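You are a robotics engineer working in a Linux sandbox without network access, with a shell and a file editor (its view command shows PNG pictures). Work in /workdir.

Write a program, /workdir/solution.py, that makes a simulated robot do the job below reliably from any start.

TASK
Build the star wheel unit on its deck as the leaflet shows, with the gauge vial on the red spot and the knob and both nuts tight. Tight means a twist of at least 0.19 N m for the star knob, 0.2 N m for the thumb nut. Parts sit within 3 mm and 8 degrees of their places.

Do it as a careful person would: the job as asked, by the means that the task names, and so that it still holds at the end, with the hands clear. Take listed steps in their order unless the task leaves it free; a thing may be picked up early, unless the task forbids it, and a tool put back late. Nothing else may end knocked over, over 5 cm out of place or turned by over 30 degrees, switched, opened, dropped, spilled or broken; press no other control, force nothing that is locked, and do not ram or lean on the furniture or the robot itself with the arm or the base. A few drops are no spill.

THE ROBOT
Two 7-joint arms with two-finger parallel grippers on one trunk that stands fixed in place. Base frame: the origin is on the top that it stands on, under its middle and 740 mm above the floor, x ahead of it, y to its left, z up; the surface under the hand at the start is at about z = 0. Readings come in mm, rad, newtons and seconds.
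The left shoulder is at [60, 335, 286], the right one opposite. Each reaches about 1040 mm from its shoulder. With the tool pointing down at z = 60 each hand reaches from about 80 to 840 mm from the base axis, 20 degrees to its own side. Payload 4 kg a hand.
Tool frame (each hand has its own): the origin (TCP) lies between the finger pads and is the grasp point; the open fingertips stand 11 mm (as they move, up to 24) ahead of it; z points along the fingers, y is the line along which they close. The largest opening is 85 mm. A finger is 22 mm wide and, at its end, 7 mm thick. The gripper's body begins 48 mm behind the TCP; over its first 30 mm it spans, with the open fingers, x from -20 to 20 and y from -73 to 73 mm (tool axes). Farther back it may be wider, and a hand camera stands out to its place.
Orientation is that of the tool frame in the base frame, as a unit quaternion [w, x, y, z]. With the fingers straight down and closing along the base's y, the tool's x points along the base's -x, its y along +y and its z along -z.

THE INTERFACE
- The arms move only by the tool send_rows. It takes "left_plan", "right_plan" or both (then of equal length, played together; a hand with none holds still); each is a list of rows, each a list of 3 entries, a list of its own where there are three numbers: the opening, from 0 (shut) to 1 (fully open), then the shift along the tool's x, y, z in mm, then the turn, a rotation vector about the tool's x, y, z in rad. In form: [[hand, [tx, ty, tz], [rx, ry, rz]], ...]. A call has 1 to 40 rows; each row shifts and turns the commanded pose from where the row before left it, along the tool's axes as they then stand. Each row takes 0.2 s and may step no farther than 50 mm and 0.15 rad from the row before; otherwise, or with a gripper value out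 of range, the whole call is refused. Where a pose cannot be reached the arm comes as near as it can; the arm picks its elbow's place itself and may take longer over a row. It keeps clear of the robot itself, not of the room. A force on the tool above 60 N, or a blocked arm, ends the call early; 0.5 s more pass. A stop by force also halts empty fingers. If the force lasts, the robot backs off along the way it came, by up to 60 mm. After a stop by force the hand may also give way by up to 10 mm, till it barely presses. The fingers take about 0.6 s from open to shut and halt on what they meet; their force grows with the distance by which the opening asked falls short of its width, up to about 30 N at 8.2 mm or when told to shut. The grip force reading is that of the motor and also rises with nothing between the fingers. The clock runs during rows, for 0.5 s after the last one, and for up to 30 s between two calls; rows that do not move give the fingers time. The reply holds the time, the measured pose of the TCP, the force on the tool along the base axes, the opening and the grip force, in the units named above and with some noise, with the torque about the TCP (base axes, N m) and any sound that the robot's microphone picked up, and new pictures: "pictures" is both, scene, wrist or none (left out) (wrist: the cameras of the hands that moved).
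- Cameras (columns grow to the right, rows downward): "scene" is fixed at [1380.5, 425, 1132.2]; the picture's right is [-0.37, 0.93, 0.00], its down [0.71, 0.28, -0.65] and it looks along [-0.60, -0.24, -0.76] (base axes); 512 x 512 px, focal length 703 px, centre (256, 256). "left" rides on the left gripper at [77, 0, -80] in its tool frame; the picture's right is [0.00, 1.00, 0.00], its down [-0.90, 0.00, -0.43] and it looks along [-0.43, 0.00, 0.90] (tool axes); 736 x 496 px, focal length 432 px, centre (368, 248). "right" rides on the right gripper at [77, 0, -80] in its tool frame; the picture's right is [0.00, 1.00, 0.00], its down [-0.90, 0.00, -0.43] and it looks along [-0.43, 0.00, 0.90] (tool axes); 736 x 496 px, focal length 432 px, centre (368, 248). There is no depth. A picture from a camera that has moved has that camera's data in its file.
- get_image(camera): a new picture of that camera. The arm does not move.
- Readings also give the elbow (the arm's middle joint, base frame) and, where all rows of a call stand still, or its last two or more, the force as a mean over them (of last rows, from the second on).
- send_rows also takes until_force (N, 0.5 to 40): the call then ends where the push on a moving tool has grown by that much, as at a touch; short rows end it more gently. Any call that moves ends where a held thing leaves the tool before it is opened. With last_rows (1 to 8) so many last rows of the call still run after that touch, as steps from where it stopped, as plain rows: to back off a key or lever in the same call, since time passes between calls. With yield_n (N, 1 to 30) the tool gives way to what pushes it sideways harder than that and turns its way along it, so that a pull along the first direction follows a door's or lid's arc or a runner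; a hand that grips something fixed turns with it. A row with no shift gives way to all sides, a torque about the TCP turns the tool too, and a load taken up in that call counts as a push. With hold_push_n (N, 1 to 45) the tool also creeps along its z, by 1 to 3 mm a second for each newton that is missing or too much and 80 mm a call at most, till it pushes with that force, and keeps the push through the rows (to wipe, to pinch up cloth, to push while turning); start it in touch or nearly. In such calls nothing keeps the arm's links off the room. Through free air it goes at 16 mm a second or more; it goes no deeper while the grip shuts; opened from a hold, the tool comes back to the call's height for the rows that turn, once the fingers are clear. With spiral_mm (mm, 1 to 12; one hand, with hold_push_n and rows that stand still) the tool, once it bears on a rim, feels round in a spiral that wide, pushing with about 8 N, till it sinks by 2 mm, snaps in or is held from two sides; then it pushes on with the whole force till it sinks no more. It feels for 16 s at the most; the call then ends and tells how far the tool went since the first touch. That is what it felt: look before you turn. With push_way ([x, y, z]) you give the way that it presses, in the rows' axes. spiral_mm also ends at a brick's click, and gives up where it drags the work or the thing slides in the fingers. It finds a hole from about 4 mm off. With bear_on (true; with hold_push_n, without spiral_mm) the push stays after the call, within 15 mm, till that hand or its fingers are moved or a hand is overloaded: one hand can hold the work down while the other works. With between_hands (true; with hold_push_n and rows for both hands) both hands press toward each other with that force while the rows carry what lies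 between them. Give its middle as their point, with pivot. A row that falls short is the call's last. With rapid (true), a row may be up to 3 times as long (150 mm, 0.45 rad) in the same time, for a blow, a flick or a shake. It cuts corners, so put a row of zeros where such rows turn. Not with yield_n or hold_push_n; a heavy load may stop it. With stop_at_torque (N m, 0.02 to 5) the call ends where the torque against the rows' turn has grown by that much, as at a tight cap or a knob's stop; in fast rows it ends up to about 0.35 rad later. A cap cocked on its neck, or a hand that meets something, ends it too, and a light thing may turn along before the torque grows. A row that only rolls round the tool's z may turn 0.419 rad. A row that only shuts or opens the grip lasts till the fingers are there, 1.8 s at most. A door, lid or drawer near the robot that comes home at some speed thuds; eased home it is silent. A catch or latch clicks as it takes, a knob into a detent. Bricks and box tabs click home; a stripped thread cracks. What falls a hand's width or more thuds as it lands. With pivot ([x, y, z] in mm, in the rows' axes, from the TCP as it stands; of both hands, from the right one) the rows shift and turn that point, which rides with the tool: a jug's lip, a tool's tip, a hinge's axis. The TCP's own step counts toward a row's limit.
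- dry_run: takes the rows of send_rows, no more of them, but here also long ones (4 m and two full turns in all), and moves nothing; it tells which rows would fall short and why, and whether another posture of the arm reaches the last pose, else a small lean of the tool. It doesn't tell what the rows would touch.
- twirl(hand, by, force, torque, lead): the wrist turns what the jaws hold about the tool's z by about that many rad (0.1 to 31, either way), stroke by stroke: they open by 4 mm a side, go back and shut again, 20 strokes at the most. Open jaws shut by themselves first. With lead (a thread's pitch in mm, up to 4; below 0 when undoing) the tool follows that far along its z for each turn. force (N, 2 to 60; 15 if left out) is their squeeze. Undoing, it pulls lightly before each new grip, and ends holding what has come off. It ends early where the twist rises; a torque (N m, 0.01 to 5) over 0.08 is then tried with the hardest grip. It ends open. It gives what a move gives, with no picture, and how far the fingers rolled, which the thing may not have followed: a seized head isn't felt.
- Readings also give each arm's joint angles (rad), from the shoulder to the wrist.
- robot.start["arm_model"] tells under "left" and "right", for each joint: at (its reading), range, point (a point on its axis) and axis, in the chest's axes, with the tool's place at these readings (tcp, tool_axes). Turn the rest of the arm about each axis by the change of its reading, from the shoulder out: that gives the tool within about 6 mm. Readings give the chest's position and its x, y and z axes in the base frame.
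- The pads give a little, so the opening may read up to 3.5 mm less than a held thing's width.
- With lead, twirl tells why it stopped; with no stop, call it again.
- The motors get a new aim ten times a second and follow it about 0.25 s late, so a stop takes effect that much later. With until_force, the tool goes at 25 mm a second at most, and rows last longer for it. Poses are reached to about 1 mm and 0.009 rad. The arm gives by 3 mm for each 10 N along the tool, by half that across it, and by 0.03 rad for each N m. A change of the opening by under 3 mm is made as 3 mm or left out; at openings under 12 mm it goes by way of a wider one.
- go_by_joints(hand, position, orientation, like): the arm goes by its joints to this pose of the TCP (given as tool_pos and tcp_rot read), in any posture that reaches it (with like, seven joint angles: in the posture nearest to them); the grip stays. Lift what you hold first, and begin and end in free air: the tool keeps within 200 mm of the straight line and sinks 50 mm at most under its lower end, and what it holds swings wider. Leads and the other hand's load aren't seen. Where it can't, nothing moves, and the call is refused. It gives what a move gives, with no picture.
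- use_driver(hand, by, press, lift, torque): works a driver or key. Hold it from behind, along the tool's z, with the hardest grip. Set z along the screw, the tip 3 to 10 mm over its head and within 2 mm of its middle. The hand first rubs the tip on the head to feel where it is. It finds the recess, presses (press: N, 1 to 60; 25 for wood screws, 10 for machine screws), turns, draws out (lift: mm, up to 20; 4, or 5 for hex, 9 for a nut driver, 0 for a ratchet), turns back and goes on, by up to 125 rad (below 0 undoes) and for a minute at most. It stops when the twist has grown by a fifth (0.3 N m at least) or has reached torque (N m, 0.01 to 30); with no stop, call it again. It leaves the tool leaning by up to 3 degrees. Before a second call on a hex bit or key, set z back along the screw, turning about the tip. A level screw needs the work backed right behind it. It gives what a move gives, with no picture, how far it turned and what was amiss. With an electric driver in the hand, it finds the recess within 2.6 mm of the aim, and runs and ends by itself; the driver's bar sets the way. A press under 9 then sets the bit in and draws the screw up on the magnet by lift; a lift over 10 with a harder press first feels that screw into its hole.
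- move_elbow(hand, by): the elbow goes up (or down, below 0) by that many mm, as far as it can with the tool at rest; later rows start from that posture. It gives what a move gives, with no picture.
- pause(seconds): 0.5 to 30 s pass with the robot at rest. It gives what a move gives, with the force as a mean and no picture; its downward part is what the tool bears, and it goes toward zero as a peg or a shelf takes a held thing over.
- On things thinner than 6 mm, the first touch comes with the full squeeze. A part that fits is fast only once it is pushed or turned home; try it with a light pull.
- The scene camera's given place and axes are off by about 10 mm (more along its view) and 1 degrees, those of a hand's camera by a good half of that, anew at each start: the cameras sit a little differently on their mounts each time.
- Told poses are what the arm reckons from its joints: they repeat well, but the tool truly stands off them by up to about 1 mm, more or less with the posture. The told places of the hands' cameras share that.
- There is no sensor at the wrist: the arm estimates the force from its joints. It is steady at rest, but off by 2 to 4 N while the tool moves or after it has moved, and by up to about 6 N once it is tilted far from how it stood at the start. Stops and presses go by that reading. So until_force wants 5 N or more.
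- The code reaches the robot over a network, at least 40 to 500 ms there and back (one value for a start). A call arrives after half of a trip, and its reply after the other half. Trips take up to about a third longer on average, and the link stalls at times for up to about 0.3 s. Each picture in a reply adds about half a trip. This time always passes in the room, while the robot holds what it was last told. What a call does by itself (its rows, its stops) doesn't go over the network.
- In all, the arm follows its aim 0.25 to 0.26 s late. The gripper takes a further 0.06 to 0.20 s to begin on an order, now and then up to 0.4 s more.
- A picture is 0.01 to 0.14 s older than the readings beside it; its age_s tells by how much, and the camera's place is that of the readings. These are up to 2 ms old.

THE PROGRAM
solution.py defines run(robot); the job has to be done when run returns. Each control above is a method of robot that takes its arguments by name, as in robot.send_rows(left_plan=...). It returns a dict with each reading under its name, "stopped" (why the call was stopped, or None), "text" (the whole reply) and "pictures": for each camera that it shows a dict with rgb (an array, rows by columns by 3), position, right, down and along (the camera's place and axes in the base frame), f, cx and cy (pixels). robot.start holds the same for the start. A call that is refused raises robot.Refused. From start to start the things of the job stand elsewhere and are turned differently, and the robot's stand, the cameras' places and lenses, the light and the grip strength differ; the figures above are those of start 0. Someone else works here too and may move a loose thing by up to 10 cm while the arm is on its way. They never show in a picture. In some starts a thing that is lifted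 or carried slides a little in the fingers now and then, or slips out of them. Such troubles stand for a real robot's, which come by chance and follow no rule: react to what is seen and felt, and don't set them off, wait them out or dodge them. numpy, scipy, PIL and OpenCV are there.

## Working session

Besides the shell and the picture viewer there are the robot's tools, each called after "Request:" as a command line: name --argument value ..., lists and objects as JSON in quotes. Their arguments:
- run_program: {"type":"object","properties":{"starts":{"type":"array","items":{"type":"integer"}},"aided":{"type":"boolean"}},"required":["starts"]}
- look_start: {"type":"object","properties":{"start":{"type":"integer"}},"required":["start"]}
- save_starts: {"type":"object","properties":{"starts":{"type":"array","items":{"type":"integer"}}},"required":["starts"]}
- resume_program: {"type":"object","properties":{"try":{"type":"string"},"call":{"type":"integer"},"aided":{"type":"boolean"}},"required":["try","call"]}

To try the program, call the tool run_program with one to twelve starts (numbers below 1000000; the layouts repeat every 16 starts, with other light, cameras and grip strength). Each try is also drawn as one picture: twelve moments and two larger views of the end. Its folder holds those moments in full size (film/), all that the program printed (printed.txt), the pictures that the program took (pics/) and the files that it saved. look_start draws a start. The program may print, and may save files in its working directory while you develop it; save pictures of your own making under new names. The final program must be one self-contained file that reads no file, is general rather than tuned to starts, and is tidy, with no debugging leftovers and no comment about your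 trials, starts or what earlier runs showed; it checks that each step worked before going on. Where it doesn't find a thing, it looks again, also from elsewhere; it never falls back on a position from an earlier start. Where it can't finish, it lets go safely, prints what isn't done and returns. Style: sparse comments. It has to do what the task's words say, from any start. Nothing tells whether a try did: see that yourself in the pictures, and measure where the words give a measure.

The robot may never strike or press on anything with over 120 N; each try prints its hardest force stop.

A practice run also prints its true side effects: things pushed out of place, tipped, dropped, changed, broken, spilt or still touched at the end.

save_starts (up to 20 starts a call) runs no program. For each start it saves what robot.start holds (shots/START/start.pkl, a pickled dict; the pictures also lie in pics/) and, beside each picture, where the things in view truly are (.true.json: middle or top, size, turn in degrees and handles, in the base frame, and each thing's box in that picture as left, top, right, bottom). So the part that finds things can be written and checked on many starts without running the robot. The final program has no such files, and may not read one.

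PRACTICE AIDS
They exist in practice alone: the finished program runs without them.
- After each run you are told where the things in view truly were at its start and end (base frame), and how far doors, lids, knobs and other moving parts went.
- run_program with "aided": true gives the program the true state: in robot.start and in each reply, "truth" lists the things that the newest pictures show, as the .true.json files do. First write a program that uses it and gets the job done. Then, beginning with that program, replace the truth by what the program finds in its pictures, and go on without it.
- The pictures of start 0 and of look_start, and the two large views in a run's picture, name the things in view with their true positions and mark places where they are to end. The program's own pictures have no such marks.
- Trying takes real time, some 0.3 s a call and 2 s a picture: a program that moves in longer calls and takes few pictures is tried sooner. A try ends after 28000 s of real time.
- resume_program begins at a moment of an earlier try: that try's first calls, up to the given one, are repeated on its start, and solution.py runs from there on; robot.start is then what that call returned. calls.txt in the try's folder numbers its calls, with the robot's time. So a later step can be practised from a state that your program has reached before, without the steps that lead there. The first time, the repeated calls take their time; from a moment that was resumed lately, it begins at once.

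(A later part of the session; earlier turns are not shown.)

```bash
cd /workdir; cat src/d_arm.py
```

```text
# ---------------------------------------------------------------- the arms

UPPER_ARM, FOREARM, WRIST_TO_TCP = 420.8, 314.4, 309.5
FULL_OPENING = 85.0


def between(start, goal, step, turn=0.13):
    """Poses along the straight way from start (left out) to goal."""
    spin = Rotation.from_matrix(start[:3, :3].T @ goal[:3, :3]).as_rotvec()
    way = goal[:3, 3] - start[:3, 3]
    count = int(max(1, np.ceil(np.linalg.norm(way) / step), np.ceil(np.linalg.norm(spin) / turn)))
    return [frame(start[:3, 3] + way * k, start[:3, :3] @ Rotation.from_rotvec(spin * k).as_matrix())
            for k in np.arange(1, count + 1) / count]


class Arm:
    def __init__(self, robot, side):
        self.robot, self.side = robot, side
        self.sign = 1 if side == "left" else -1
        self.shoulder = np.array(robot.start["chest position"]) + (*robot.start["arm_model"][side]["point"][0][:2], 0)
        self.parking = frame(self.shoulder + (470, 0, 165), aim(0, 0.3))
        self.grip = FULL_OPENING
        self.take(robot.start)
        self.goal = self.pose
        self.mount = inverse(self.pose) @ camera_pose(robot.start["pictures"][side])
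        self.fix = np.eye(4)
        self.deck = None

    def take(self, reply):
        self.reply = reply
        w, x, y, z = reply[self.side + "_tcp_rot"]
        self.pose = frame(reply[self.side + "_tool_pos"], Rotation.from_quat([x, y, z, w]).as_matrix())
        self.opening = reply[self.side + "_opening"]
        self.force = np.array(reply.get(self.side + "_mean force", reply[self.side + "_ft_force"]))
        self.joints = np.array(reply[self.side + "_joint angles"])
        self.elbow = np.array(reply[self.side + "_elbow"])
        return reply

    def bearing(self, point):
        return np.arctan2(*(point[:2] - self.shoulder[:2])[::-1])

    def posture(self, pose):
        """Joint angles with the elbow on top, how well they keep off their limits, the elbow and the wrist."""
        wrist = pose[:3, 3] - WRIST_TO_TCP * pose[:3, 2]
        way = wrist - self.shoulder
        length, bearing = np.linalg.norm(way), self.bearing(wrist)
        bend = np.arccos(np.clip((length ** 2 - UPPER_ARM ** 2 - FOREARM ** 2) / (2 * UPPER_ARM * FOREARM), -1, 1))
        lean = np.arccos(way[2] / length) - np.arctan2(FOREARM * np.sin(bend), UPPER_ARM + FOREARM * np.cos(bend))
        rest = (rot_z(bearing) @ rot_y(lean + bend)).T @ pose[:3, :3] @ rot_z(PI)
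        swing, nod = np.arctan2(rest[1, 2], rest[0, 2]), np.arccos(np.clip(rest[2, 2], -1, 1))
        roll = np.arctan2(rest[2, 1], -rest[2, 0])
        joints = np.array([-bearing * self.sign, lean, 0, bend, swing * self.sign, nod, roll * self.sign])
        slack = min(lean - 0.02, (724 - length) / 100, 2.44 - bend, 2.0 - abs(swing), nod - 0.18, 1.95 - nod,
                    2.6 - abs(roll), 2.2 - abs(bearing))
        return joints, slack, self.shoulder + rot_z(bearing) @ rot_y(lean) @ UP * UPPER_ARM, wrist

    def link_spheres(self, pose):
        """Spheres round the links, wider at the elbow, which swings aside as the tool rolls."""
        joints, _, elbow, wrist = self.posture(pose)
        along = np.linspace(0, 1, 7)[:, None]
        centres = np.vstack([wrist + along[1:] * (elbow - wrist), elbow + along[1:-2] * (self.shoulder - elbow)])
        return np.c_[centres, 52 + 40 * abs(joints[6]) * np.r_[along[1:], 1 - along[1:-2]]]

    def elbow_astray(self):
        return np.linalg.norm(self.elbow - self.posture(self.pose)[2])

    def go_by_joints(self, pose):
        x, y, z, w = Rotation.from_matrix(pose[:3, :3]).as_quat()
        self.take(self.robot.go_by_joints(hand=self.side, position=pose[:3, 3].tolist(), orientation=[w, x, y, z],
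                                          like=self.posture(pose)[0].tolist()))
        self.goal = self.pose

    def follow(self, poses, **options):
        """Sends the poses as rows, and tells whether they all ran."""
        for first in range(0, len(poses), 40):
            rows = []
            for pose in poses[first:first + 40]:
                step = inverse(self.goal) @ pose
                rows.append([float(np.clip(self.grip / FULL_OPENING, 0, 1)), step[:3, 3].tolist(),
                             Rotation.from_matrix(step[:3, :3]).as_rotvec().tolist()])
                self.goal = pose
            reply = self.take(self.robot.send_rows(**{self.side + "_plan": rows}, **options))
            if reply["stopped"] or np.linalg.norm(self.pose[:3, 3] - self.goal[:3, 3]) > 4:
                self.goal = self.pose
                return False
        return True

    def move(self, goal, step=25, **options):
        return self.follow(between(self.goal, goal, step), **options)

    def settle(self, goal, step=25):
        """Moves to goal and takes out what the arm falls short by."""
        arrived = self.move(goal, step)
        for _ in range(3):
            miss = inverse(self.pose) @ goal
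            if np.linalg.norm(miss[:3, 3]) < 0.45 and Rotation.from_matrix(miss[:3, :3]).magnitude() < 0.006:
                break
            self.goal = self.pose
            arrived = self.move(goal)
        return arrived

    def unroll(self):
        """Rolls the tool back to the middle of its range."""
        guess = -1.3 * self.sign * self.joints[6]
        turn = guess + wrap(-self.sign * self.posture(self.pose)[0][6] - guess)
        return self.follow([self.goal @ flat(yaw=turn * k) for k in np.linspace(0, 1, int(abs(turn) / 0.3) + 2)[1:]])

        self.grip = opening
        self.follow([self.goal])

    def rest(self, seconds=0.5):
        self.take(self.robot.pause(seconds=seconds))

    def look(self):
        picture = self.robot.get_image(camera=self.side)["pictures"][self.side]
        return View(picture, self.fix, self.mount, self.opening)


class Room:
    """What is known to stand around, and ways through it for one arm while the other is parked."""

    def __init__(self, arms):
        self.arms = arms
        self.deck = self.leaflet = None
        self.parts = []

    def cylinders(self, leave_out, wary):
        rows = [(0, 0, 75, 0, 900), (-60, 0, 90, 0, 900)] + [(*arm.shoulder[:2], 52, 0, 240) for arm in self.arms]
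        if self.deck is not None:
            shaft = self.deck[:2, 3]
            rows += [(*shaft, 11, 0, DECK_TOP + 66), (*shaft, 5, 0, DECK_TOP + SHAFT_TOP)]
            rows += [(*apply(self.deck, (*stud, 0))[:2], 5, 0, DECK_TOP + STUD_TOP) for stud in STUDS]
        for part in self.parts:
            if part not in leave_out:
                rows += list(part.cylinders())
                if wary and part.kind is VIAL and not part.fitted:
                    rows.append((*part.pose[:2, 3], 115, 0, VIAL.height))
        return np.array(rows, float)

    def wall(self):
        """The wall's least distance behind the leaflet's foot: all that stands on the bench is before it."""
        to_leaflet = inverse(self.leaflet)
        return max([LEAFLET_DEPTH + 30] + [115 - apply(to_leaflet, arm.shoulder)[0] for arm in self.arms])

    def gaps(self, spheres, arm, leave_out=(), wary=False):
        """For each sphere, the distance to the nearest thing above the bench."""
        centres, radii = spheres[:, :3], spheres[:, 3]
        posts = self.cylinders(leave_out, wary)
        out = np.hypot(centres[:, :1] - posts[:, 0], centres[:, 1:2] - posts[:, 1]) - posts[:, 2]
        over = np.maximum(centres[:, 2:] - posts[:, 4], posts[:, 3] - centres[:, 2:])
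        gaps = [(np.hypot(np.maximum(out, 0), np.maximum(over, 0)) + np.minimum(np.maximum(out, over), 0)).min(1)]
        if self.deck is not None:
            x, y, z = apply(inverse(self.deck), centres).T
            out = [np.maximum(DECK_BOX[0] - x, x - DECK_BOX[1]), np.abs(y) - DECK_BOX[3], z]
            gaps.append(np.linalg.norm(np.maximum(out, 0), axis=0))
        if self.leaflet is not None:
            x, y, z = apply(inverse(self.leaflet), centres).T
            face = (x * LEAFLET_TOP + z * LEAFLET_RUN) / np.hypot(LEAFLET_TOP, LEAFLET_RUN)
            out = [np.maximum(face, z - LEAFLET_TOP), np.abs(y) - LEAFLET_HALF]
            gaps += [np.linalg.norm(np.maximum(out, 0), axis=0) - 6, x + self.wall()]
        for other in self.arms:
            if other is not arm:
                hand = hand_spheres(FULL_OPENING)[::3]
                body = np.vstack([np.c_[apply(other.parking, hand[:, :3]), hand[:, 3] + 25],
                                  other.link_spheres(other.parking)])
                gaps.append((np.linalg.norm(centres[:, None] - body[:, :3], axis=2) - body[:, 3] - 20).min(1))
        return np.min(gaps, 0) - radii

    def clearance(self, arm, poses, shape, leave_out=(), wary=False, floor=False):
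        """The least gap round the arm and its shape at these poses; far below 0 where one is out of reach."""
        spheres = []
        for pose in poses:
            if arm.posture(pose)[1] < 0:
                return -1000.0
            spheres += [np.c_[apply(pose, shape[:, :3]), shape[:, 3]], arm.link_spheres(pose)]
        spheres = np.vstack(spheres)
        gap = self.gaps(spheres, arm, leave_out, wary).min()
        return min(gap, (spheres[:, 2] - spheres[:, 3]).min() - 30) if floor else gap

    def route(self, arm, start, goal, shape, leave_out=()):
        """Legs of a clear way from start to goal: up, round the shoulder, and down. None if there is none."""
        def cylindrical(pose):
            heading, tilt = heading_and_tilt(pose)
            bearing = arm.bearing(pose[:3, 3])
            return np.array([bearing, np.hypot(*(pose[:2, 3] - arm.shoulder[:2])), pose[2, 3], wrap(heading - bearing), tilt])

        def cartesian(bearing, radius, z, turn, tilt):
            return frame((*(arm.shoulder[:2] + polar(radius, bearing)), z), aim(bearing + turn, tilt))

        def swing(a, b, bow):
            one, two = cylindrical(a), cylindrical(b)
            spans = np.abs(two - one) * (max(one[1], two[1]), 1, 1, 200, 200)
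            count = int(np.hypot(np.linalg.norm(spans), 2 * bow) / 28) + 1
            return [cartesian(*(one + k * (two - one) + (0, bow * np.sin(PI * k), 0, 0, 0)))
                    for k in np.arange(1, count) / count] + [b]

        ends = min(self.clearance(arm, [pose], shape, leave_out, floor=True) for pose in (start, goal))
        needed = np.clip(ends - 1, 2, 14)
        for wary in (True, False):
            for bow in (0, -70, 70, -150):
                for height in (0, *range(60, 200, 15), *range(200, 460, 40)):
                    if 0 < height <= min(start[2, 3], goal[2, 3]):
                        continue
                    a, b = (shifted(pose, UP * max(0, height - pose[2, 3])) for pose in (start, goal))
                    across = swing(a, b, bow)
                    legs = [between(start, a, 30), across, between(b, goal, 25)]
                    if (self.clearance(arm, across, shape, leave_out, wary, floor=True) >= needed
                            and self.clearance(arm, legs[0][1:] + legs[2][:-1] + [a], shape, leave_out) >= min(needed, 4)):
                        return legs
        return None

    def viewpoint(self, arm, target, distance, turns=(0, 0.5, -0.5, 1, -1, 1.6, -1.6), tilts=(0.45, 0.25, 0.65, 0, 0.85, -0.2)):
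        """A clear pose of the tool from which its camera looks at target; None if there is none."""
        shape = hand_spheres(FULL_OPENING)
        for tilt in tilts:
            for turn in turns:
                axes = frame(rotation=aim(arm.bearing(target) + turn, tilt))
                camera = axes @ arm.mount
                pose = shifted(axes, target - distance * camera[:3, 2] - camera[:3, 3])
                if self.clearance(arm, [pose], shape, floor=True) > 20:
                    return pose
        return None


# ---------------------------------------------------------------- grasps

TILTS = (0, 0.26, -0.26, 0.5, -0.5, 0.7, 0.85, 0.97, 1.08)


def grasp_pose(kind, point, heading, tilt):
    """The tool's pose for holding a part whose grip point stands at point."""
    axes = aim(heading, tilt)
    side = 1 if tilt >= 0 else -1
    corner = axes @ (-11 * side, 0, tip_ahead(kind.width))
    inward = rot_z(heading)[:, 0] * side * 11 * max(0, 1 - abs(tilt) / 0.6)
    return frame(point + UP * kind.grip_z - inward - corner, axes)


def load_spheres(kind, held):
    """Points over the underside and round the top of a part in the hand, as spheres."""
    points = []
    for x, y, radius, bottom, top in kind.solids:
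        for r in np.arange(radius, 0, -14):
            rim = arc(r, count=max(4, int(r / 2.5)), centre=(x, y))[:, :2]
            points += [np.c_[rim, np.full(len(rim), z)] for z in ((bottom, top) if r == radius else (bottom,))]
    points = apply(held, np.vstack(points))
    return np.c_[points, np.zeros(len(points))]


@dataclass
class Seat:
    """Where a part belongs, in the deck's frame, and the height from which it is lowered there."""
    kind: Kind
    pose: np.ndarray
    entry: float


def seats_in_order():
    def on_shaft(kind, z):
        return [Seat(kind, flat(z=z), SHAFT_TOP)]

    def on_studs(kind, z):
        return [Seat(kind, flat(*stud, z), STUD_TOP) for stud in STUDS]

    return [on_shaft(COLLAR, 0), on_shaft(WHITE, 10), on_shaft(SPACER, 32), on_shaft(BLUE, 46), on_studs(SLEEVE, 0),
            [Seat(GUIDE, flat(z=22), STUD_TOP)], on_studs(NUT, 34), [Seat(VIAL, flat(*SPOT), 56)],
            on_shaft(DISC, 68), on_shaft(KNOB, 78)]


@dataclass
class Plan:
    arm: Arm
    part: Part
    heading: float
    tilt: float
    target: np.ndarray      # the part's pose when it is let go
    cost: float


class Planner:
    """Chooses the hand and the grasp that take a part to a place."""

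    def __init__(self, room):
        self.room = room

    @staticmethod
    def hover(kind, grasp):
        return shifted(grasp, UP * (kind.height - kind.grip_z + 22))

    @staticmethod
    def lift(kind):
        return 45.0 if kind is not VIAL else 35.0

    def strain(self, arm, poses, openings, leave_out, least, ample):
        """How unwelcome these poses are, by their gaps and joint limits; infinite if they won't do."""
        slack = min(arm.posture(pose)[1] for pose in poses)
        if slack < 0:
            return np.inf
        shape = np.vstack([hand_spheres(opening) for opening in openings])
        low = apply(poses[0], shape[:, :3])[:, 2] - shape[:, 3]
        if low[shape[:, 3] > 8].min() < 10:
            return np.inf
        gap = self.room.clearance(arm, poses, shape, leave_out)
        if gap < least:
            return np.inf
        return 2 * max(0, 1 - gap / ample) + 3 * max(0, 0.25 - slack) + 0.1 * arm.posture(poses[0])[0][6] ** 2

    def pick_strain(self, arm, part, heading, tilt):
        kind = part.kind
        grasp = grasp_pose(kind, part.grip_point, heading, tilt)
        poses = [grasp, self.hover(kind, grasp), shifted(grasp, UP * self.lift(kind))]
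        return self.strain(arm, poses, [kind.width + 16], [part], 1.0, 14) + max(1.6 * tilt, -3.5 * tilt)

    def place_strain(self, arm, part, grasp, target, rise, ample):
        """As pick_strain, for letting go at target; the pads may come close to what the part rests on."""
        kind = part.kind
        release = target @ inverse(part.pose) @ grasp
        poses = [shifted(release, UP * z) for z in (3, 3 + rise / 2, rise + 12)]
        if kind.pitch:
            poses += [poses[0] @ flat(yaw=turn) for turn in (-0.8, 0.8)]
        return self.strain(arm, poses, [kind.width + 7], [part], 1.0, ample)

    def grasps(self, arm, part, tilts):
        bearing = arm.bearing(part.grip_point)
        if part.kind is GUIDE:
            headings = yaw_of(part.pose) + np.array([0.5, -0.5]) * PI
        elif part.kind is KNOB:
            headings = yaw_of(part.pose) + (np.arange(14) + 0.0) * PI / 7
        else:
            headings = bearing + np.arange(-9, 10) * PI / 12
        found = [(self.pick_strain(arm, part, heading, tilt), heading, tilt) for tilt in tilts for heading in headings]
        return sorted(item for item in found if np.isfinite(item[0]))

    def direct(self, part, seat, arms=None):
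        """The best plan that takes the part straight to its seat, or None."""
        kind, best = part.kind, None
        turns = {GUIDE: 1, WHITE: 4, BLUE: 4}.get(kind)
        tilts = (0,) if kind.pitch else TILTS[:3] if kind is GUIDE else TILTS
        for arm in arms or self.room.arms:
            home, known = arm.deck @ seat.pose, {}
            for strain, heading, tilt in self.grasps(arm, part, tilts):
                if best and strain >= best.cost:
                    break
                grasp = grasp_pose(kind, part.grip_point, heading, tilt)
                turned = heading - yaw_of(part.pose)
                for k in range(turns or 24):
                    target = home @ flat(yaw=k * 2 * PI / turns if turns else k * PI / 12 - turned)
                    key = (k, tilt, heading if turns else 0)
                    if key not in known:
                        known[key] = self.place_strain(arm, part, grasp, target, seat.entry - seat.pose[2, 3], 5)
                    cost = strain + known[key]
                    if cost < (best.cost if best else np.inf):
                        best = Plan(arm, part, heading, tilt, target, cost)
        return best
```

```bash
cd /workdir; cat src/e_job.py; echo ------; cat dev/lib.py; echo ------; cat dev/x_b.py; echo -----; cat dev/x_collect.py
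```

```text
# ---------------------------------------------------------------- the job

# Turn and tilt of the hand, the camera's distance, and how far to the left of the deck's middle it looks.
CALIBRATION_VIEWS = ((0, 0.45, 340, 0), (-0.7, 0.6, 270, 70), (-1.4, 0, 245, -60), (0, 0, 250, 80), (0, 0, 250, -80),
                     (1.4, 0, 245, 60), (0.7, 0.6, 270, -70))
SURVEY = ((130, 330), (-130, 330), (20, 40), (130, -280), (-90, -280))


class Job:
    def __init__(self, robot):
        self.robot = robot
        self.arms = [Arm(robot, "left"), Arm(robot, "right")]
        self.room = Room(self.arms)
        self.planner = Planner(self.room)
        self.active = None

    # ------------------------------------------------ getting about

    def travel(self, arm, goal, load=None, leave_out=()):
        shape = hand_spheres(arm.opening) if load is None else np.vstack([hand_spheres(arm.opening), load])
        for _ in range(3):
            legs = self.room.route(arm, arm.goal, goal, shape, leave_out)
            if legs is None:
                raise Trouble("no clear way for the %s hand" % arm.side)
            poses = []
            for leg in legs:
                if not np.allclose(leg[-1], poses[-1] if poses else arm.goal):
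                    poses += leg + leg[-1:]
            if arm.follow(poses or [goal]):
                return
        raise Trouble("the %s hand was stopped on its way" % arm.side)

    def use(self, arm):
        """Parks the other hand."""
        if self.active not in (None, arm):
            self.park(self.active)
        self.active = arm

    def park(self, arm):
        self.travel(arm, arm.parking)
        if arm.elbow_astray() > 40:
            arm.go_by_joints(arm.parking)

    def unfold(self):
        for arm in self.arms:
            arm.move(shifted(arm.goal, UP * max(0, 380 - arm.goal[2, 3])))
            arm.go_by_joints(arm.parking)

    def look_at(self, target, distance, arms=None, **choice):
        for arm in arms or sorted(self.arms, key=lambda arm: np.linalg.norm(target - arm.shoulder) - 120 * (arm is self.active)):
            self.use(arm)
            pose = self.room.viewpoint(arm, target, distance, **choice)
            if pose is not None:
                try:
                    self.travel(arm, pose)
                except Trouble:
                    continue
                return arm.look()
        return None

    # ------------------------------------------------ finding the way round the bench

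    def find_bench(self):
        views = [View(self.robot.start["pictures"]["scene"])]
        self.unfold()
        views += [arm.look() for arm in self.arms]
        views.append(View(self.robot.get_image(camera="scene")["pictures"]["scene"]))
        deck, score = max((find_deck(view) for view in views), key=lambda found: found[1])
        for arm in self.arms:
            if score < 0.55:
                arm.move(frame(arm.shoulder + (380, -180 * arm.sign, 70), aim(-0.4 * arm.sign, 0.4)), 40)
                views.append(arm.look())
                deck, score = find_deck(views[-1])
                arm.move(arm.parking, 40)
        if score < 0.55:
            raise Trouble("the deck was not found")
        self.room.deck = deck
        self.room.leaflet, score = find_leaflet(views, deck)
        if score < 0.4:
            raise Trouble("the leaflet was not found")

    def calibrate(self, arm):
        views, sightings = [], []
        for lift in (0, 50):
            for turn, tilt, distance, aside in CALIBRATION_VIEWS:
                middle = apply(self.room.deck, (25, 0, 0))
                target = middle + rot_z(arm.bearing(middle) + turn)[:, 1] * aside
                view = self.look_at(target, distance + lift, [arm], turns=(turn, 0.7 * turn), tilts=(tilt, tilt + 0.2, tilt - 0.2))
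                if view is not None:
                    views.append(view)
                    deck, score = find_deck(view, self.room.deck)
                    if score > 0.35:
                        sightings.append((view, deck))
                        if arm is self.arms[0] and len(sightings) == 1:
                            self.room.deck = deck
            if len(sightings) >= 4:
                fix, deck, agreement = calibrate(views, sightings)
                if agreement > 0.55:
                    arm.fix, arm.deck = fix, deck
                    self.room.deck = deck
                    return
        raise Trouble("the %s camera could not be set against the deck" % arm.side)

------
import pickle,time,json,glob,sys
exec(''.join(open(f).read() for f in sorted(glob.glob('/workdir/src/[a-z]_*.py'))))
np.set_printoptions(precision=2,suppress=True,linewidth=170)
KN={k.name:k for k in STOCK}
def from_truth(t):
    k=KN[t['name']]; x,y,_=t['centre']; yaw=np.radians(t['yaw'])
    if k is GUIDE: return Part(k,flat(x,y,0,yaw-PI/2)@flat(-82.5))
    return Part(k,flat(x,y,0,yaw))
def load(d):
    D=pickle.load(open(d+'/data.pkl','rb'))
    for s in D['shots']:
        a=D['arms'][s['side']]; s['view']=View(s['pic'],a['fix'],a['mount'],s['opening'])
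    return D
def save(im,name='/tmp/m.png'): cv2.imwrite(name,np.clip(im,0,255).astype(np.uint8)[...,::-1])
def grid(T,n):
    T=list(T); T+=[np.zeros_like(T[0])]*(-len(T)%n)
    return np.vstack([np.hstack(T[i:i+n]) for i in range(0,len(T),n)])
def hide_fixed(v,deck,leaflet):
    v.hide(apply(deck,[(x,y,z) for x in DECK_BOX[:2] for y in DECK_BOX[2:] for z in (0,-12)]))
    for (x,y),top in [((0,0),SHAFT_TOP)]+[(s,STUD_TOP) for s in STUDS]:
        v.hide(apply(deck,np.vstack([level_edges(arc(9,count=8,centre=(x,y)),z)[:,:3] for z in (0,top)])))
    v.hide(apply(leaflet,[(x,y,z) for x,z in((0,0),(-LEAFLET_RUN,LEAFLET_TOP),(-LEAFLET_DEPTH,0)) for y in(-LEAFLET_HALF,LEAFLET_HALF)]))
------

import pickle
np.set_printoptions(precision=2,suppress=True,linewidth=170)
KN={k.name:k for k in STOCK}
def from_truth(t):
    k=KN[t['name']]; x,y,_=t['centre']; yaw=np.radians(t['yaw'])
    if k is GUIDE: return Part(k,flat(x,y,0,yaw-PI/2)@flat(-82.5))
    return Part(k,flat(x,y,0,yaw))
def run(robot):
    shots=[]; truth={}; tag=['start']; last=[None]; extra={}
    def look(arm):
        r=robot.get_image(camera=arm.side); p=r['pictures'][arm.side]; last[0]=r['truth']
        if tag[0] in('start','calib','survey'):
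            for t in r['truth']: truth[t['name'],tuple(t['centre'])]=t
        shots.append(dict(tag=tag[0],side=arm.side,pic=p,opening=arm.opening,joints=arm.joints,truth=r['truth'],**extra))
        return View(p,arm.fix,arm.mount,arm.opening)
    Arm.look=look
    def tr(k,at):
        c=[t for t in last[0] if t['name']==k.name]
        if not c: return None
        t=min(c,key=lambda t:np.linalg.norm(np.array(t['centre'])-at)); return t
    def brief(t): return t and (t['centre'],t['yaw'],t['tilt'])
    job=Job(robot); room=job.room
    try:
        job.find_bench(); tag[0]='calib'
        for arm in job.arms:
            job.calibrate(arm); print(arm.side,arm.fix[:3,3],Rotation.from_matrix(arm.fix[:3,:3]).as_rotvec()*1000,arm.deck[:3,3],np.degrees(yaw_of(arm.deck)),arm.elbow_astray())
        tag[0]='survey'; views=[]
        for xy in SURVEY:
            v=job.look_at(apply(room.deck,(*xy,-DECK_TOP)),450)
            if v is None: print('no view',xy)
            else: views.append(v)
        room.leaflet,sc=find_leaflet(views,room.deck); print('leaflet',apply(room.leaflet,(-96,0,0)),sc)
        room.parts=[from_truth(t) for t in truth.values() if t['name'] in KN]
        for group in seats_in_order():
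          todo=list(group)
          while todo:
            seat=todo[0]; k=seat.kind
            P=[q for q in (job.planner.direct(p,seat) for p in room.parts if p.kind is k and not p.fitted) if q]
            plan=min(P,key=lambda q:q.cost); arm,part=plan.arm,plan.part
            tag[0]='hover '+k.name; job.use(arm); arm.grip=k.width+16
            job.travel(arm,Planner.hover(k,grasp_pose(k,part.grip_point,plan.heading,plan.tilt)))
            extra.clear(); extra.update(part=part.pose,tilt=plan.tilt); arm.look()
            t=tr(k,part.pose[:3,3]); new=from_truth(t).pose
            if apart(new,part.pose)>2: print('MOVED',new[:3,3])
            part.pose=new
            g=grasp_pose(k,part.grip_point,plan.heading,plan.tilt)
            arm.settle(Planner.hover(k,g)); ok=arm.move(g,5,until_force=8); arm.settle(g); arm.set_grip(0)
            held=inverse(arm.pose)@part.pose; held[1,3]-=apply(held,(k.grip_x,0,0))[1]
            print(k.name,arm.side,'tilt',plan.tilt,'ok',ok,'open',arm.opening,'f',arm.force,'astray %.0f'%arm.elbow_astray(),'t',arm.reply['time_s'])
            extra.update(held=held); tag[0]='gripped '+k.name; arm.look()
            arm.move(shifted(arm.goal,UP*Planner.lift(k)),12)
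            rel=plan.target@inverse(held); rise=seat.entry-seat.pose[2,3]
            try: job.travel(arm,shifted(rel,UP*(rise+10)),load_spheres(k,held),[part])
            except Trouble as e: print('   TROUBLE',e,arm.reply['stopped'])
            if arm.opening<k.width-6:
                print('   LOST',arm.opening,arm.pose[:3,3]); arm.grip=85; tag[0]='lost'; extra.clear(); arm.look(); job.look_at(part.pose[:3,3],350)
                t=tr(k,part.pose[:3,3]); print('   ',brief(t)); part.pose=from_truth(t).pose; continue
            todo.pop(0)
            arm.settle(shifted(rel,UP*(rise+4))); arm.rest(); tag[0]='held '+k.name; arm.look()
            print('   held',(arm.pose@held)[:3,3],brief(tr(k,arm.pose[:3,3])),arm.opening,arm.force)
            ok=arm.move(shifted(rel,-UP*1.5),4,until_force=8); arm.rest()
            tag[0]='down '+k.name; arm.look()
            print('   down',ok,(arm.pose@held)[:3,3]-plan.target[:3,3],arm.force,brief(tr(k,arm.pose[:3,3])),arm.opening)
            if k.pitch:
                print('CALL before twirl')
                for i in range(4):
                    r=arm.take(robot.twirl(hand=arm.side,by=25,force=20,torque=0.3,lead=k.pitch)); arm.goal=arm.pose; arm.grip=arm.opening
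                    print('   twirl',r['stopped'],'|',r['text'].split('time_s')[0][:400],(arm.pose@held)[:3,3]-plan.target[:3,3],arm.opening,r['time_s'])
                    arm.look(); print('   ',brief(tr(k,arm.pose[:3,3])))
                    if r['stopped']: break
            arm.set_grip(k.width+7); arm.move(shifted(arm.goal,UP*(rise+25)),10)
            part.pose=plan.target; part.fitted=True
            tag[0]='after '+k.name; arm.look(); print('   after',plan.target[:3,3],brief(tr(k,arm.pose[:3,3])))
        job.use(None)
    finally:
        pickle.dump(dict(shots=shots,truth=list(truth.values()),arms={a.side:dict(fix=a.fix,mount=a.mount,deck=a.deck) for a in job.arms},leaflet=job.room.leaflet,start=robot.start),open('data.pkl','wb'))
-----

import pickle, json
np.set_printoptions(precision=2,suppress=True,linewidth=170)
KN={k.name:k for k in STOCK}
def from_truth(t):
    k=KN[t['name']]; x,y,_=t['centre']; yaw=np.radians(t['yaw'])
    if k is GUIDE: return Part(k,flat(x,y,0,yaw-PI/2)@flat(-82.5))
    return Part(k,flat(x,y,0,yaw))
def run(robot):
    shots=[]; truth={}; tag=['start']
    def look(arm):
        r=robot.get_image(camera=arm.side); p=r['pictures'][arm.side]
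        for t in r['truth'] if tag[0] in('start','calib','survey') else []: truth[t['name'],tuple(t['centre'])]=t
        shots.append(dict(tag=tag[0],side=arm.side,pic=p,opening=arm.opening,joints=arm.joints,truth=r['truth']))
        return View(p,arm.fix,arm.mount,arm.opening)
    Arm.look=look
    job=Job(robot)
    try:
        job.find_bench(); tag[0]='calib'
        for arm in job.arms:
            job.calibrate(arm); print(arm.side,arm.fix[:3,3],Rotation.from_matrix(arm.fix[:3,:3]).as_rotvec()*1000,arm.deck[:3,3],np.degrees(yaw_of(arm.deck)))
        tag[0]='survey'; views=[]
        for xy in SURVEY:
            v=job.look_at(apply(job.room.deck,(*xy,-DECK_TOP)),450)
            if v is None: print('no view',xy)
            else: views.append(v)
        job.room.leaflet,sc=find_leaflet(views,job.room.deck); print('leaflet',apply(job.room.leaflet,(-96,0,0)),sc)
        job.room.parts=[from_truth(t) for t in truth.values() if t['name'] in KN]
        todo=[]
        for group in seats_in_order():
            for p in [p for p in job.room.parts if p.kind is group[0].kind]:
                P=[q for q in (job.planner.direct(p,s) for s in group) if q]
                if P: todo.append(min(P,key=lambda q:q.cost))
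                else: print('no plan',p.kind.name)
        for plan in sorted(todo,key=lambda q:q.arm.side):
            k=plan.part.kind; tag[0]='hover '+k.name
            job.use(plan.arm); plan.arm.grip=k.width+16
            try: job.travel(plan.arm,Planner.hover(k,grasp_pose(k,plan.part.grip_point,plan.heading,plan.tilt)))
            except Trouble as e: print(k.name,e,plan.arm.reply['stopped']); continue
            plan.arm.look(); shots[-1]['part']=plan.part.pose; shots[-1]['tilt']=plan.tilt
    finally:
        pickle.dump(dict(shots=shots,truth=list(truth.values()),arms={a.side:dict(fix=a.fix,mount=a.mount,deck=a.deck) for a in job.arms},leaflet=job.room.leaflet,start=robot.start),open('data.pkl','wb'))
```

View /workdir/start0/pics/000_scene.png

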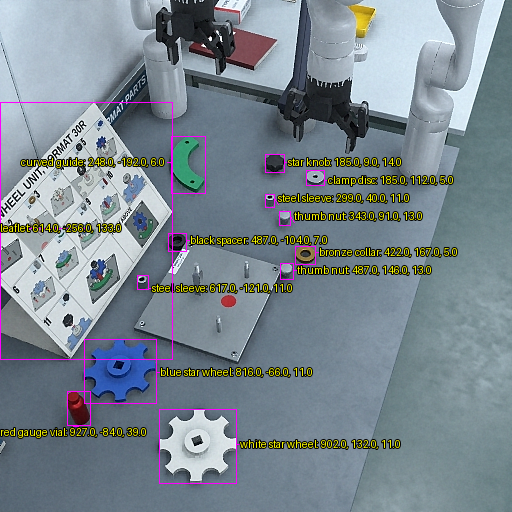

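```bash
cd /workdir; ls runs; cat dev/t_find.py; echo ----; cat dev/t_hover.py; echo ----; cat dev/x_c.py; echo; cat dev/x_d.py; cat dev/t_plan.py
```

```text
002_start8
003_start8
004_start8
005_start8
006_start8
007_start8
008_start0
008_start8
009_start0
010_start0
011_start0
011_start8
012_start8
013_start8
014_start8
015_start17
015_start18
015_start19
015_start20
015_start21
015_start31
016_start22
016_start23
016_start25
016_start26
016_start27
016_start28
016_start29
016_start30
exec(open('/workdir/dev/lib.py').read())
import copy
for d in sorted(glob.glob('/workdir/runs/01[156]_*'))[int(sys.argv[1]):int(sys.argv[2])]:
    D=load(d); dk=D['arms']['left']['deck']; t0=time.time()
    V=[s['view'] for s in D['shots'] if s['tag']=='survey']
    for v in V: hide_fixed(v,dk,D['leaflet'])
    T=[from_truth(t) for t in D['truth'] if t['name'] in KN]; out=[]
    for k,n in STOCK.items():
        P=find_parts(V,k,apply(dk,(0,0,-DECK_TOP)),540)
        for p in P[:n]:
            t=min((t for t in T if t.kind is k),key=lambda t:np.linalg.norm(t.grip_point-p.grip_point))
            e=np.linalg.norm(t.grip_point-p.grip_point); ey=np.degrees(wrap(yaw_of(t.pose)-yaw_of(p.pose)+.227*(k is KNOB),k.period*(2 if k in(WHITE,BLUE) else 1))) if k.period else 0
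            out.append('%s %.2f%s%s'%(k.name.split()[-1][:3],p.score,' ERR%.0f'%e if e>4 else '',' Y%.0f'%ey if abs(ey)>2 else ''))
            for v in V: hide_cylinders(v,k.solids,p.pose)
        if len(P)<n: out.append('MISSING '+k.name)
        if len(P)>n and P[n].score>.15: out.append('(%.2f)'%P[n].score)
    print(d[-7:],' '.join(out),'%.0fs'%(time.time()-t0),flush=True)
----
exec(open('/workdir/dev/lib.py').read())
rng=np.random.default_rng(0); R={}; bad=[]
for d in sorted(glob.glob('/workdir/runs/01[156]_*')):
    D=load(d)
    for s in D['shots']:
        if not s['tag'].startswith('hover'): continue
        k=KN[s['tag'][6:]]; v=s['view']
        c=[from_truth(t) for t in s['truth'] if t['name']==k.name]
        if not c: continue
        t=min(c,key=lambda p:apart(p.pose,s['part']))
        if apart(t.pose,s['part'])>3 or (k is GUIDE and '011' in d): continue
        P=find_parts([v],k,t.grip_point+(*rng.normal(0,3,2),0),14)
        if not P: bad.append((d[-7:],k.name,'none',in_sight(v,k,t.pose))); continue
        p=P[0]; e=(p.grip_point-t.grip_point)[:2]; ey=np.degrees(wrap(yaw_of(t.pose)-yaw_of(p.pose),k.period*(2 if k in(WHITE,BLUE) else 1))) if k.period else 0
        R.setdefault(k.name,[]).append((*e,ey,p.score,p.info[0],p.info[1],in_sight(v,k,t.pose)))
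        if np.hypot(*e)>2.2 or p.info[1]<.4: bad.append((d[-7:],k.name,e,p.info))
for n,r in R.items():
    r=np.array(r); print('%-16s'%n,len(r),'sd',r[:,:3].std(0),'min',r[:,3:].min(0),'med',np.median(r[:,3:],0))
for b in bad: print(b)
D=load('/workdir/runs/015_start17')
save(grid([cv2.resize(np.asarray(s['pic']['rgb']),None,fx=.4,fy=.4,interpolation=cv2.INTER_AREA) for s in D['shots'] if s['tag']=='survey'],5))
----

import pickle
np.set_printoptions(precision=2,suppress=True,linewidth=170)
KN={k.name:k for k in STOCK}
def from_truth(t):
    k=KN[t['name']]; x,y,_=t['centre']; yaw=np.radians(t['yaw'])
    if k is GUIDE: return Part(k,flat(x,y,0,yaw-PI/2)@flat(-82.5))
    return Part(k,flat(x,y,0,yaw))
def run(robot):
    shots=[]; truth={}; tag=['start']; last=[None]; extra={}
    def look(arm):
        r=robot.get_image(camera=arm.side); p=r['pictures'][arm.side]; last[0]=r['truth']
        if tag[0] in('start','calib','survey'):
            for t in r['truth']: truth[t['name'],tuple(t['centre'])]=t
        shots.append(dict(tag=tag[0],side=arm.side,pic=p,opening=arm.opening,joints=arm.joints,truth=r['truth'],**extra))
        return View(p,arm.fix,arm.mount,arm.opening)
    Arm.look=look
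    def tr(k,at):
        c=[t for t in last[0] if t['name']==k.name]
        if not c: return None
        t=min(c,key=lambda t:np.linalg.norm(np.array(t['centre'])-at)); return t
    def brief(t): return t and (t['centre'],t['yaw'],t['tilt'])
    D=pickle.load(open('/workdir/runs/011_start8/data.pkl','rb')); robot.start=D['start']
    job=Job(robot); room=job.room
    try:
        r=robot.pause(seconds=.5)
        for a in job.arms:
            a.take(r); a.goal=a.pose; a.grip=a.opening; a.fix=D['arms'][a.side]['fix']; a.deck=room.deck=D['arms'][a.side]['deck']
        room.leaflet=D['leaflet']; job.active=job.arms[1]
        room.parts=[from_truth(t) for t in D['truth'] if t['name'] in KN]
        for group in seats_in_order()[:7]:
            for seat in group:
                p=[p for p in room.parts if p.kind is seat.kind and not p.fitted][0]; p.pose=room.deck@seat.pose; p.fitted=True
        def probe(arm,k,n):
            arm.unroll(); arm.set_grip(0); arm.rest(1); y0=heading_and_tilt(arm.pose)[0]
            for i in range(n):
                print('  probe turn %.3f'%wrap(y0-heading_and_tilt(arm.pose)[0]),'tq',arm.reply[arm.side+'_wrist_torque'],arm.force,arm.reply[arm.side+'_grasp_force'],[(t['yaw'],t['centre'][2]) for t in arm.reply.get('truth',[]) if t['name']==k.name and np.hypot(*(t['centre'][:2]-arm.pose[:2,3]))<9],[v for q,v in arm.reply.items() if 'sound' in q])
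                arm.follow([arm.goal@flat(yaw=.04 if i<6 else .1)]+[arm.goal@flat(yaw=.04 if i<6 else .1)]*3,pictures='wrist')
            arm.set_grip(k.width+12); arm.rest(1); print('  open tq',arm.reply[arm.side+'_wrist_torque'])
        arm=job.arms[1]; probe(arm,NUT,11); arm.move(shifted(arm.goal,UP*50)); arm.unroll()
        for group in seats_in_order()[7:]:
          todo=list(group)
          while todo:
            seat=todo[0]; k=seat.kind
            P=[q for q in (job.planner.direct(p,seat) for p in room.parts if p.kind is k and not p.fitted) if q]
            plan=min(P,key=lambda q:q.cost); arm,part=plan.arm,plan.part
            tag[0]='hover '+k.name; job.use(arm); arm.grip=k.width+16
            job.travel(arm,Planner.hover(k,grasp_pose(k,part.grip_point,plan.heading,plan.tilt)))
            extra.clear(); extra.update(part=part.pose,tilt=plan.tilt); arm.look()
            t=tr(k,part.pose[:3,3]); new=from_truth(t).pose
            if apart(new,part.pose)>2: print('MOVED',new[:3,3])
            part.pose=new
            g=grasp_pose(k,part.grip_point,plan.heading,plan.tilt)
            arm.settle(Planner.hover(k,g)); ok=arm.move(g,5,until_force=8); arm.settle(g); arm.set_grip(0)
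            held=inverse(arm.pose)@part.pose; held[1,3]-=apply(held,(k.grip_x,0,0))[1]
            print(k.name,arm.side,'tilt',plan.tilt,'ok',ok,'open',arm.opening,'f',arm.force,'astray %.0f'%arm.elbow_astray(),'t',arm.reply['time_s'])
            extra.update(held=held); tag[0]='gripped '+k.name; arm.look()
            arm.move(shifted(arm.goal,UP*Planner.lift(k)),12)
            rel=plan.target@inverse(held); rise=seat.entry-seat.pose[2,3]
            try: job.travel(arm,shifted(rel,UP*(rise+10)),load_spheres(k,held),[part])
            except Trouble as e: print('   TROUBLE',e,arm.reply['stopped'])
            if arm.opening<k.width-6:
                print('   LOST',arm.opening,arm.pose[:3,3]); arm.grip=85; tag[0]='lost'; extra.clear(); arm.look(); job.look_at(part.pose[:3,3],350)
                t=tr(k,part.pose[:3,3]); print('   ',brief(t)); part.pose=from_truth(t).pose; continue
            todo.pop(0)
            arm.settle(shifted(rel,UP*(rise+4))); arm.rest(); tag[0]='held '+k.name; arm.look()
            print('   held',(arm.pose@held)[:3,3],brief(tr(k,arm.pose[:3,3])),arm.opening,arm.force)
            ok=arm.move(shifted(rel,-UP*1.5),4,until_force=8); arm.rest()
            tag[0]='down '+k.name; arm.look()
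            print('   down',ok,(arm.pose@held)[:3,3]-plan.target[:3,3],arm.force,brief(tr(k,arm.pose[:3,3])),arm.opening)
            if k.pitch:
                print('CALL before twirl')
                for i in range(4):
                    r=arm.take(robot.twirl(hand=arm.side,by=31,force=20,torque=0.3,lead=k.pitch)); arm.goal=arm.pose; arm.grip=arm.opening
                    print('   twirl',r['stopped'],'|',{q:v for q,v in r.items() if not q.startswith(('left','right','chest','text','truth','pict','stopped'))},r[arm.side+'_wrist_torque'],(arm.pose@held)[:3,3]-plan.target[:3,3],arm.opening,r['time_s'])
                    arm.look(); print('   ',brief(tr(k,arm.pose[:3,3])))
                    if r['stopped']: break
            if k.pitch: probe(arm,k,11)
            arm.set_grip(k.width+7); arm.move(shifted(arm.goal,UP*(rise+25)),10)
            part.pose=plan.target; part.fitted=True
            tag[0]='after '+k.name; arm.look(); print('   after',plan.target[:3,3],brief(tr(k,arm.pose[:3,3])))
        job.use(None)
    finally:
        pickle.dump(dict(shots=shots,truth=list(truth.values()),arms={a.side:dict(fix=a.fix,mount=a.mount,deck=a.deck) for a in job.arms},leaflet=job.room.leaflet,start=robot.start),open('data.pkl','wb'))


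import pickle
np.set_printoptions(precision=2,suppress=True,linewidth=170)
def run(robot):
    D=pickle.load(open('/workdir/runs/011_start8/data.pkl','rb')); robot.start=D['start']
    job=Job(robot); r=robot.pause(seconds=.5)
    for a in job.arms: a.take(r); a.goal=a.pose; a.grip=a.opening
    arm=job.arms[1]; arm.unroll(); base=arm.goal
    def yaw():
        r=robot.get_image(camera='right')
        return [(t['yaw'],t['centre']) for t in r['truth'] if t['name']==NUT.name and t['centre'][1]>100]
    def tq(n=8):
        T=[]
        for i in range(n): arm.rest(.5); T.append(arm.reply['right_wrist_torque'][2])
        return np.mean(T).round(3),np.std(T).round(3)
    print('rest',tq(),yaw(),list(arm.reply))
    for grip in (37,0):
      for lim in (.1,.2,.3,.4,.6):
        arm.set_grip(37); arm.follow([arm.goal]); arm.move(base@flat(yaw=-.3)); arm.set_grip(grip); t0=tq(4); y0=heading_and_tilt(arm.pose)[0]
        ok=arm.follow([arm.goal@flat(yaw=.02*k) for k in range(1,31)],stop_at_torque=lim); now=arm.reply['right_wrist_torque'][2]
        print(grip,lim,ok,'turn %.3f'%wrap(y0-heading_and_tilt(arm.pose)[0]),t0,now,tq(4),yaw() if grip==0 else '')
    arm.set_grip(37); arm.move(base)
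    for lim in (.4,.6):
        r=arm.take(robot.twirl(hand='right',by=2,force=60,torque=lim,lead=1.25)); arm.goal=arm.pose; arm.grip=arm.opening
        print(r['stopped'],r['fingers rolled'],r['strokes'],r['time_s'],yaw(),r['text'][-300:])
import pickle,time,json
exec(''.join(open(f'/workdir/src/{f}.py').read() for f in('a_base','b_view','d_arm')))
np.set_printoptions(precision=2,suppress=True,linewidth=170)
KN={k.name:k for k in STOCK}
def from_truth(t):
    k=KN[t['name']]; x,y,_=t['centre']; yaw=np.radians(t['yaw'])
    if k is GUIDE: return Part(k,flat(x,y,0,yaw-PI/2)@flat(-82.5))
    return Part(k,flat(x,y,0,yaw))
if __name__=='__main__':
  for s in range(16):
    class Rb: start=pickle.load(open(f'/workdir/shots/{s}/start.pkl','rb'))
    v=View(Rb.start['pictures']['scene'])
    T={}
    for c in('scene','left','right'):
        for t in json.load(open(f'/workdir/shots/{s}/pics/000_{c}.true.json'))['things']: T[t['name'],tuple(t['centre'])]=t
    arms=[Arm(Rb,'left'),Arm(Rb,'right')]; room=Room(arms)
    room.deck,_=find_deck(v); room.leaflet,_=find_leaflet([v],room.deck)
    for t in T.values():
        if t['name']=='leaflet': room.leaflet=flat(*t['centre'][:2],0,np.radians(t['yaw']-90))@flat(96)
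    room.parts=[from_truth(t) for t in T.values() if t['name'] in KN]
    for a in arms: a.deck=room.deck; a.pose=frame((540,330*a.sign,450),aim(0,.3))
    pl=Planner(room); out=[]; t0=time.time()
    for group in seats_in_order():
        for seat in group:
            c=[p for p in room.parts if p.kind is seat.kind and not p.fitted]
            P=[p for p in(pl.direct(p,seat) for p in c) if p]
            if not P: out.append(f'{seat.kind.name[:5]}:NONE'); p=c[0] if c else None
            else:
                b=min(P,key=lambda p:p.cost); p=b.part; out.append(f'{seat.kind.name.split()[-1][:3]}:{b.arm.side[0]}{b.tilt:.1f}/{b.cost:.1f}')
            if p: p.pose=room.deck@seat.pose; p.fitted=True
    print(s,' '.join(out),round(time.time()-t0))
```

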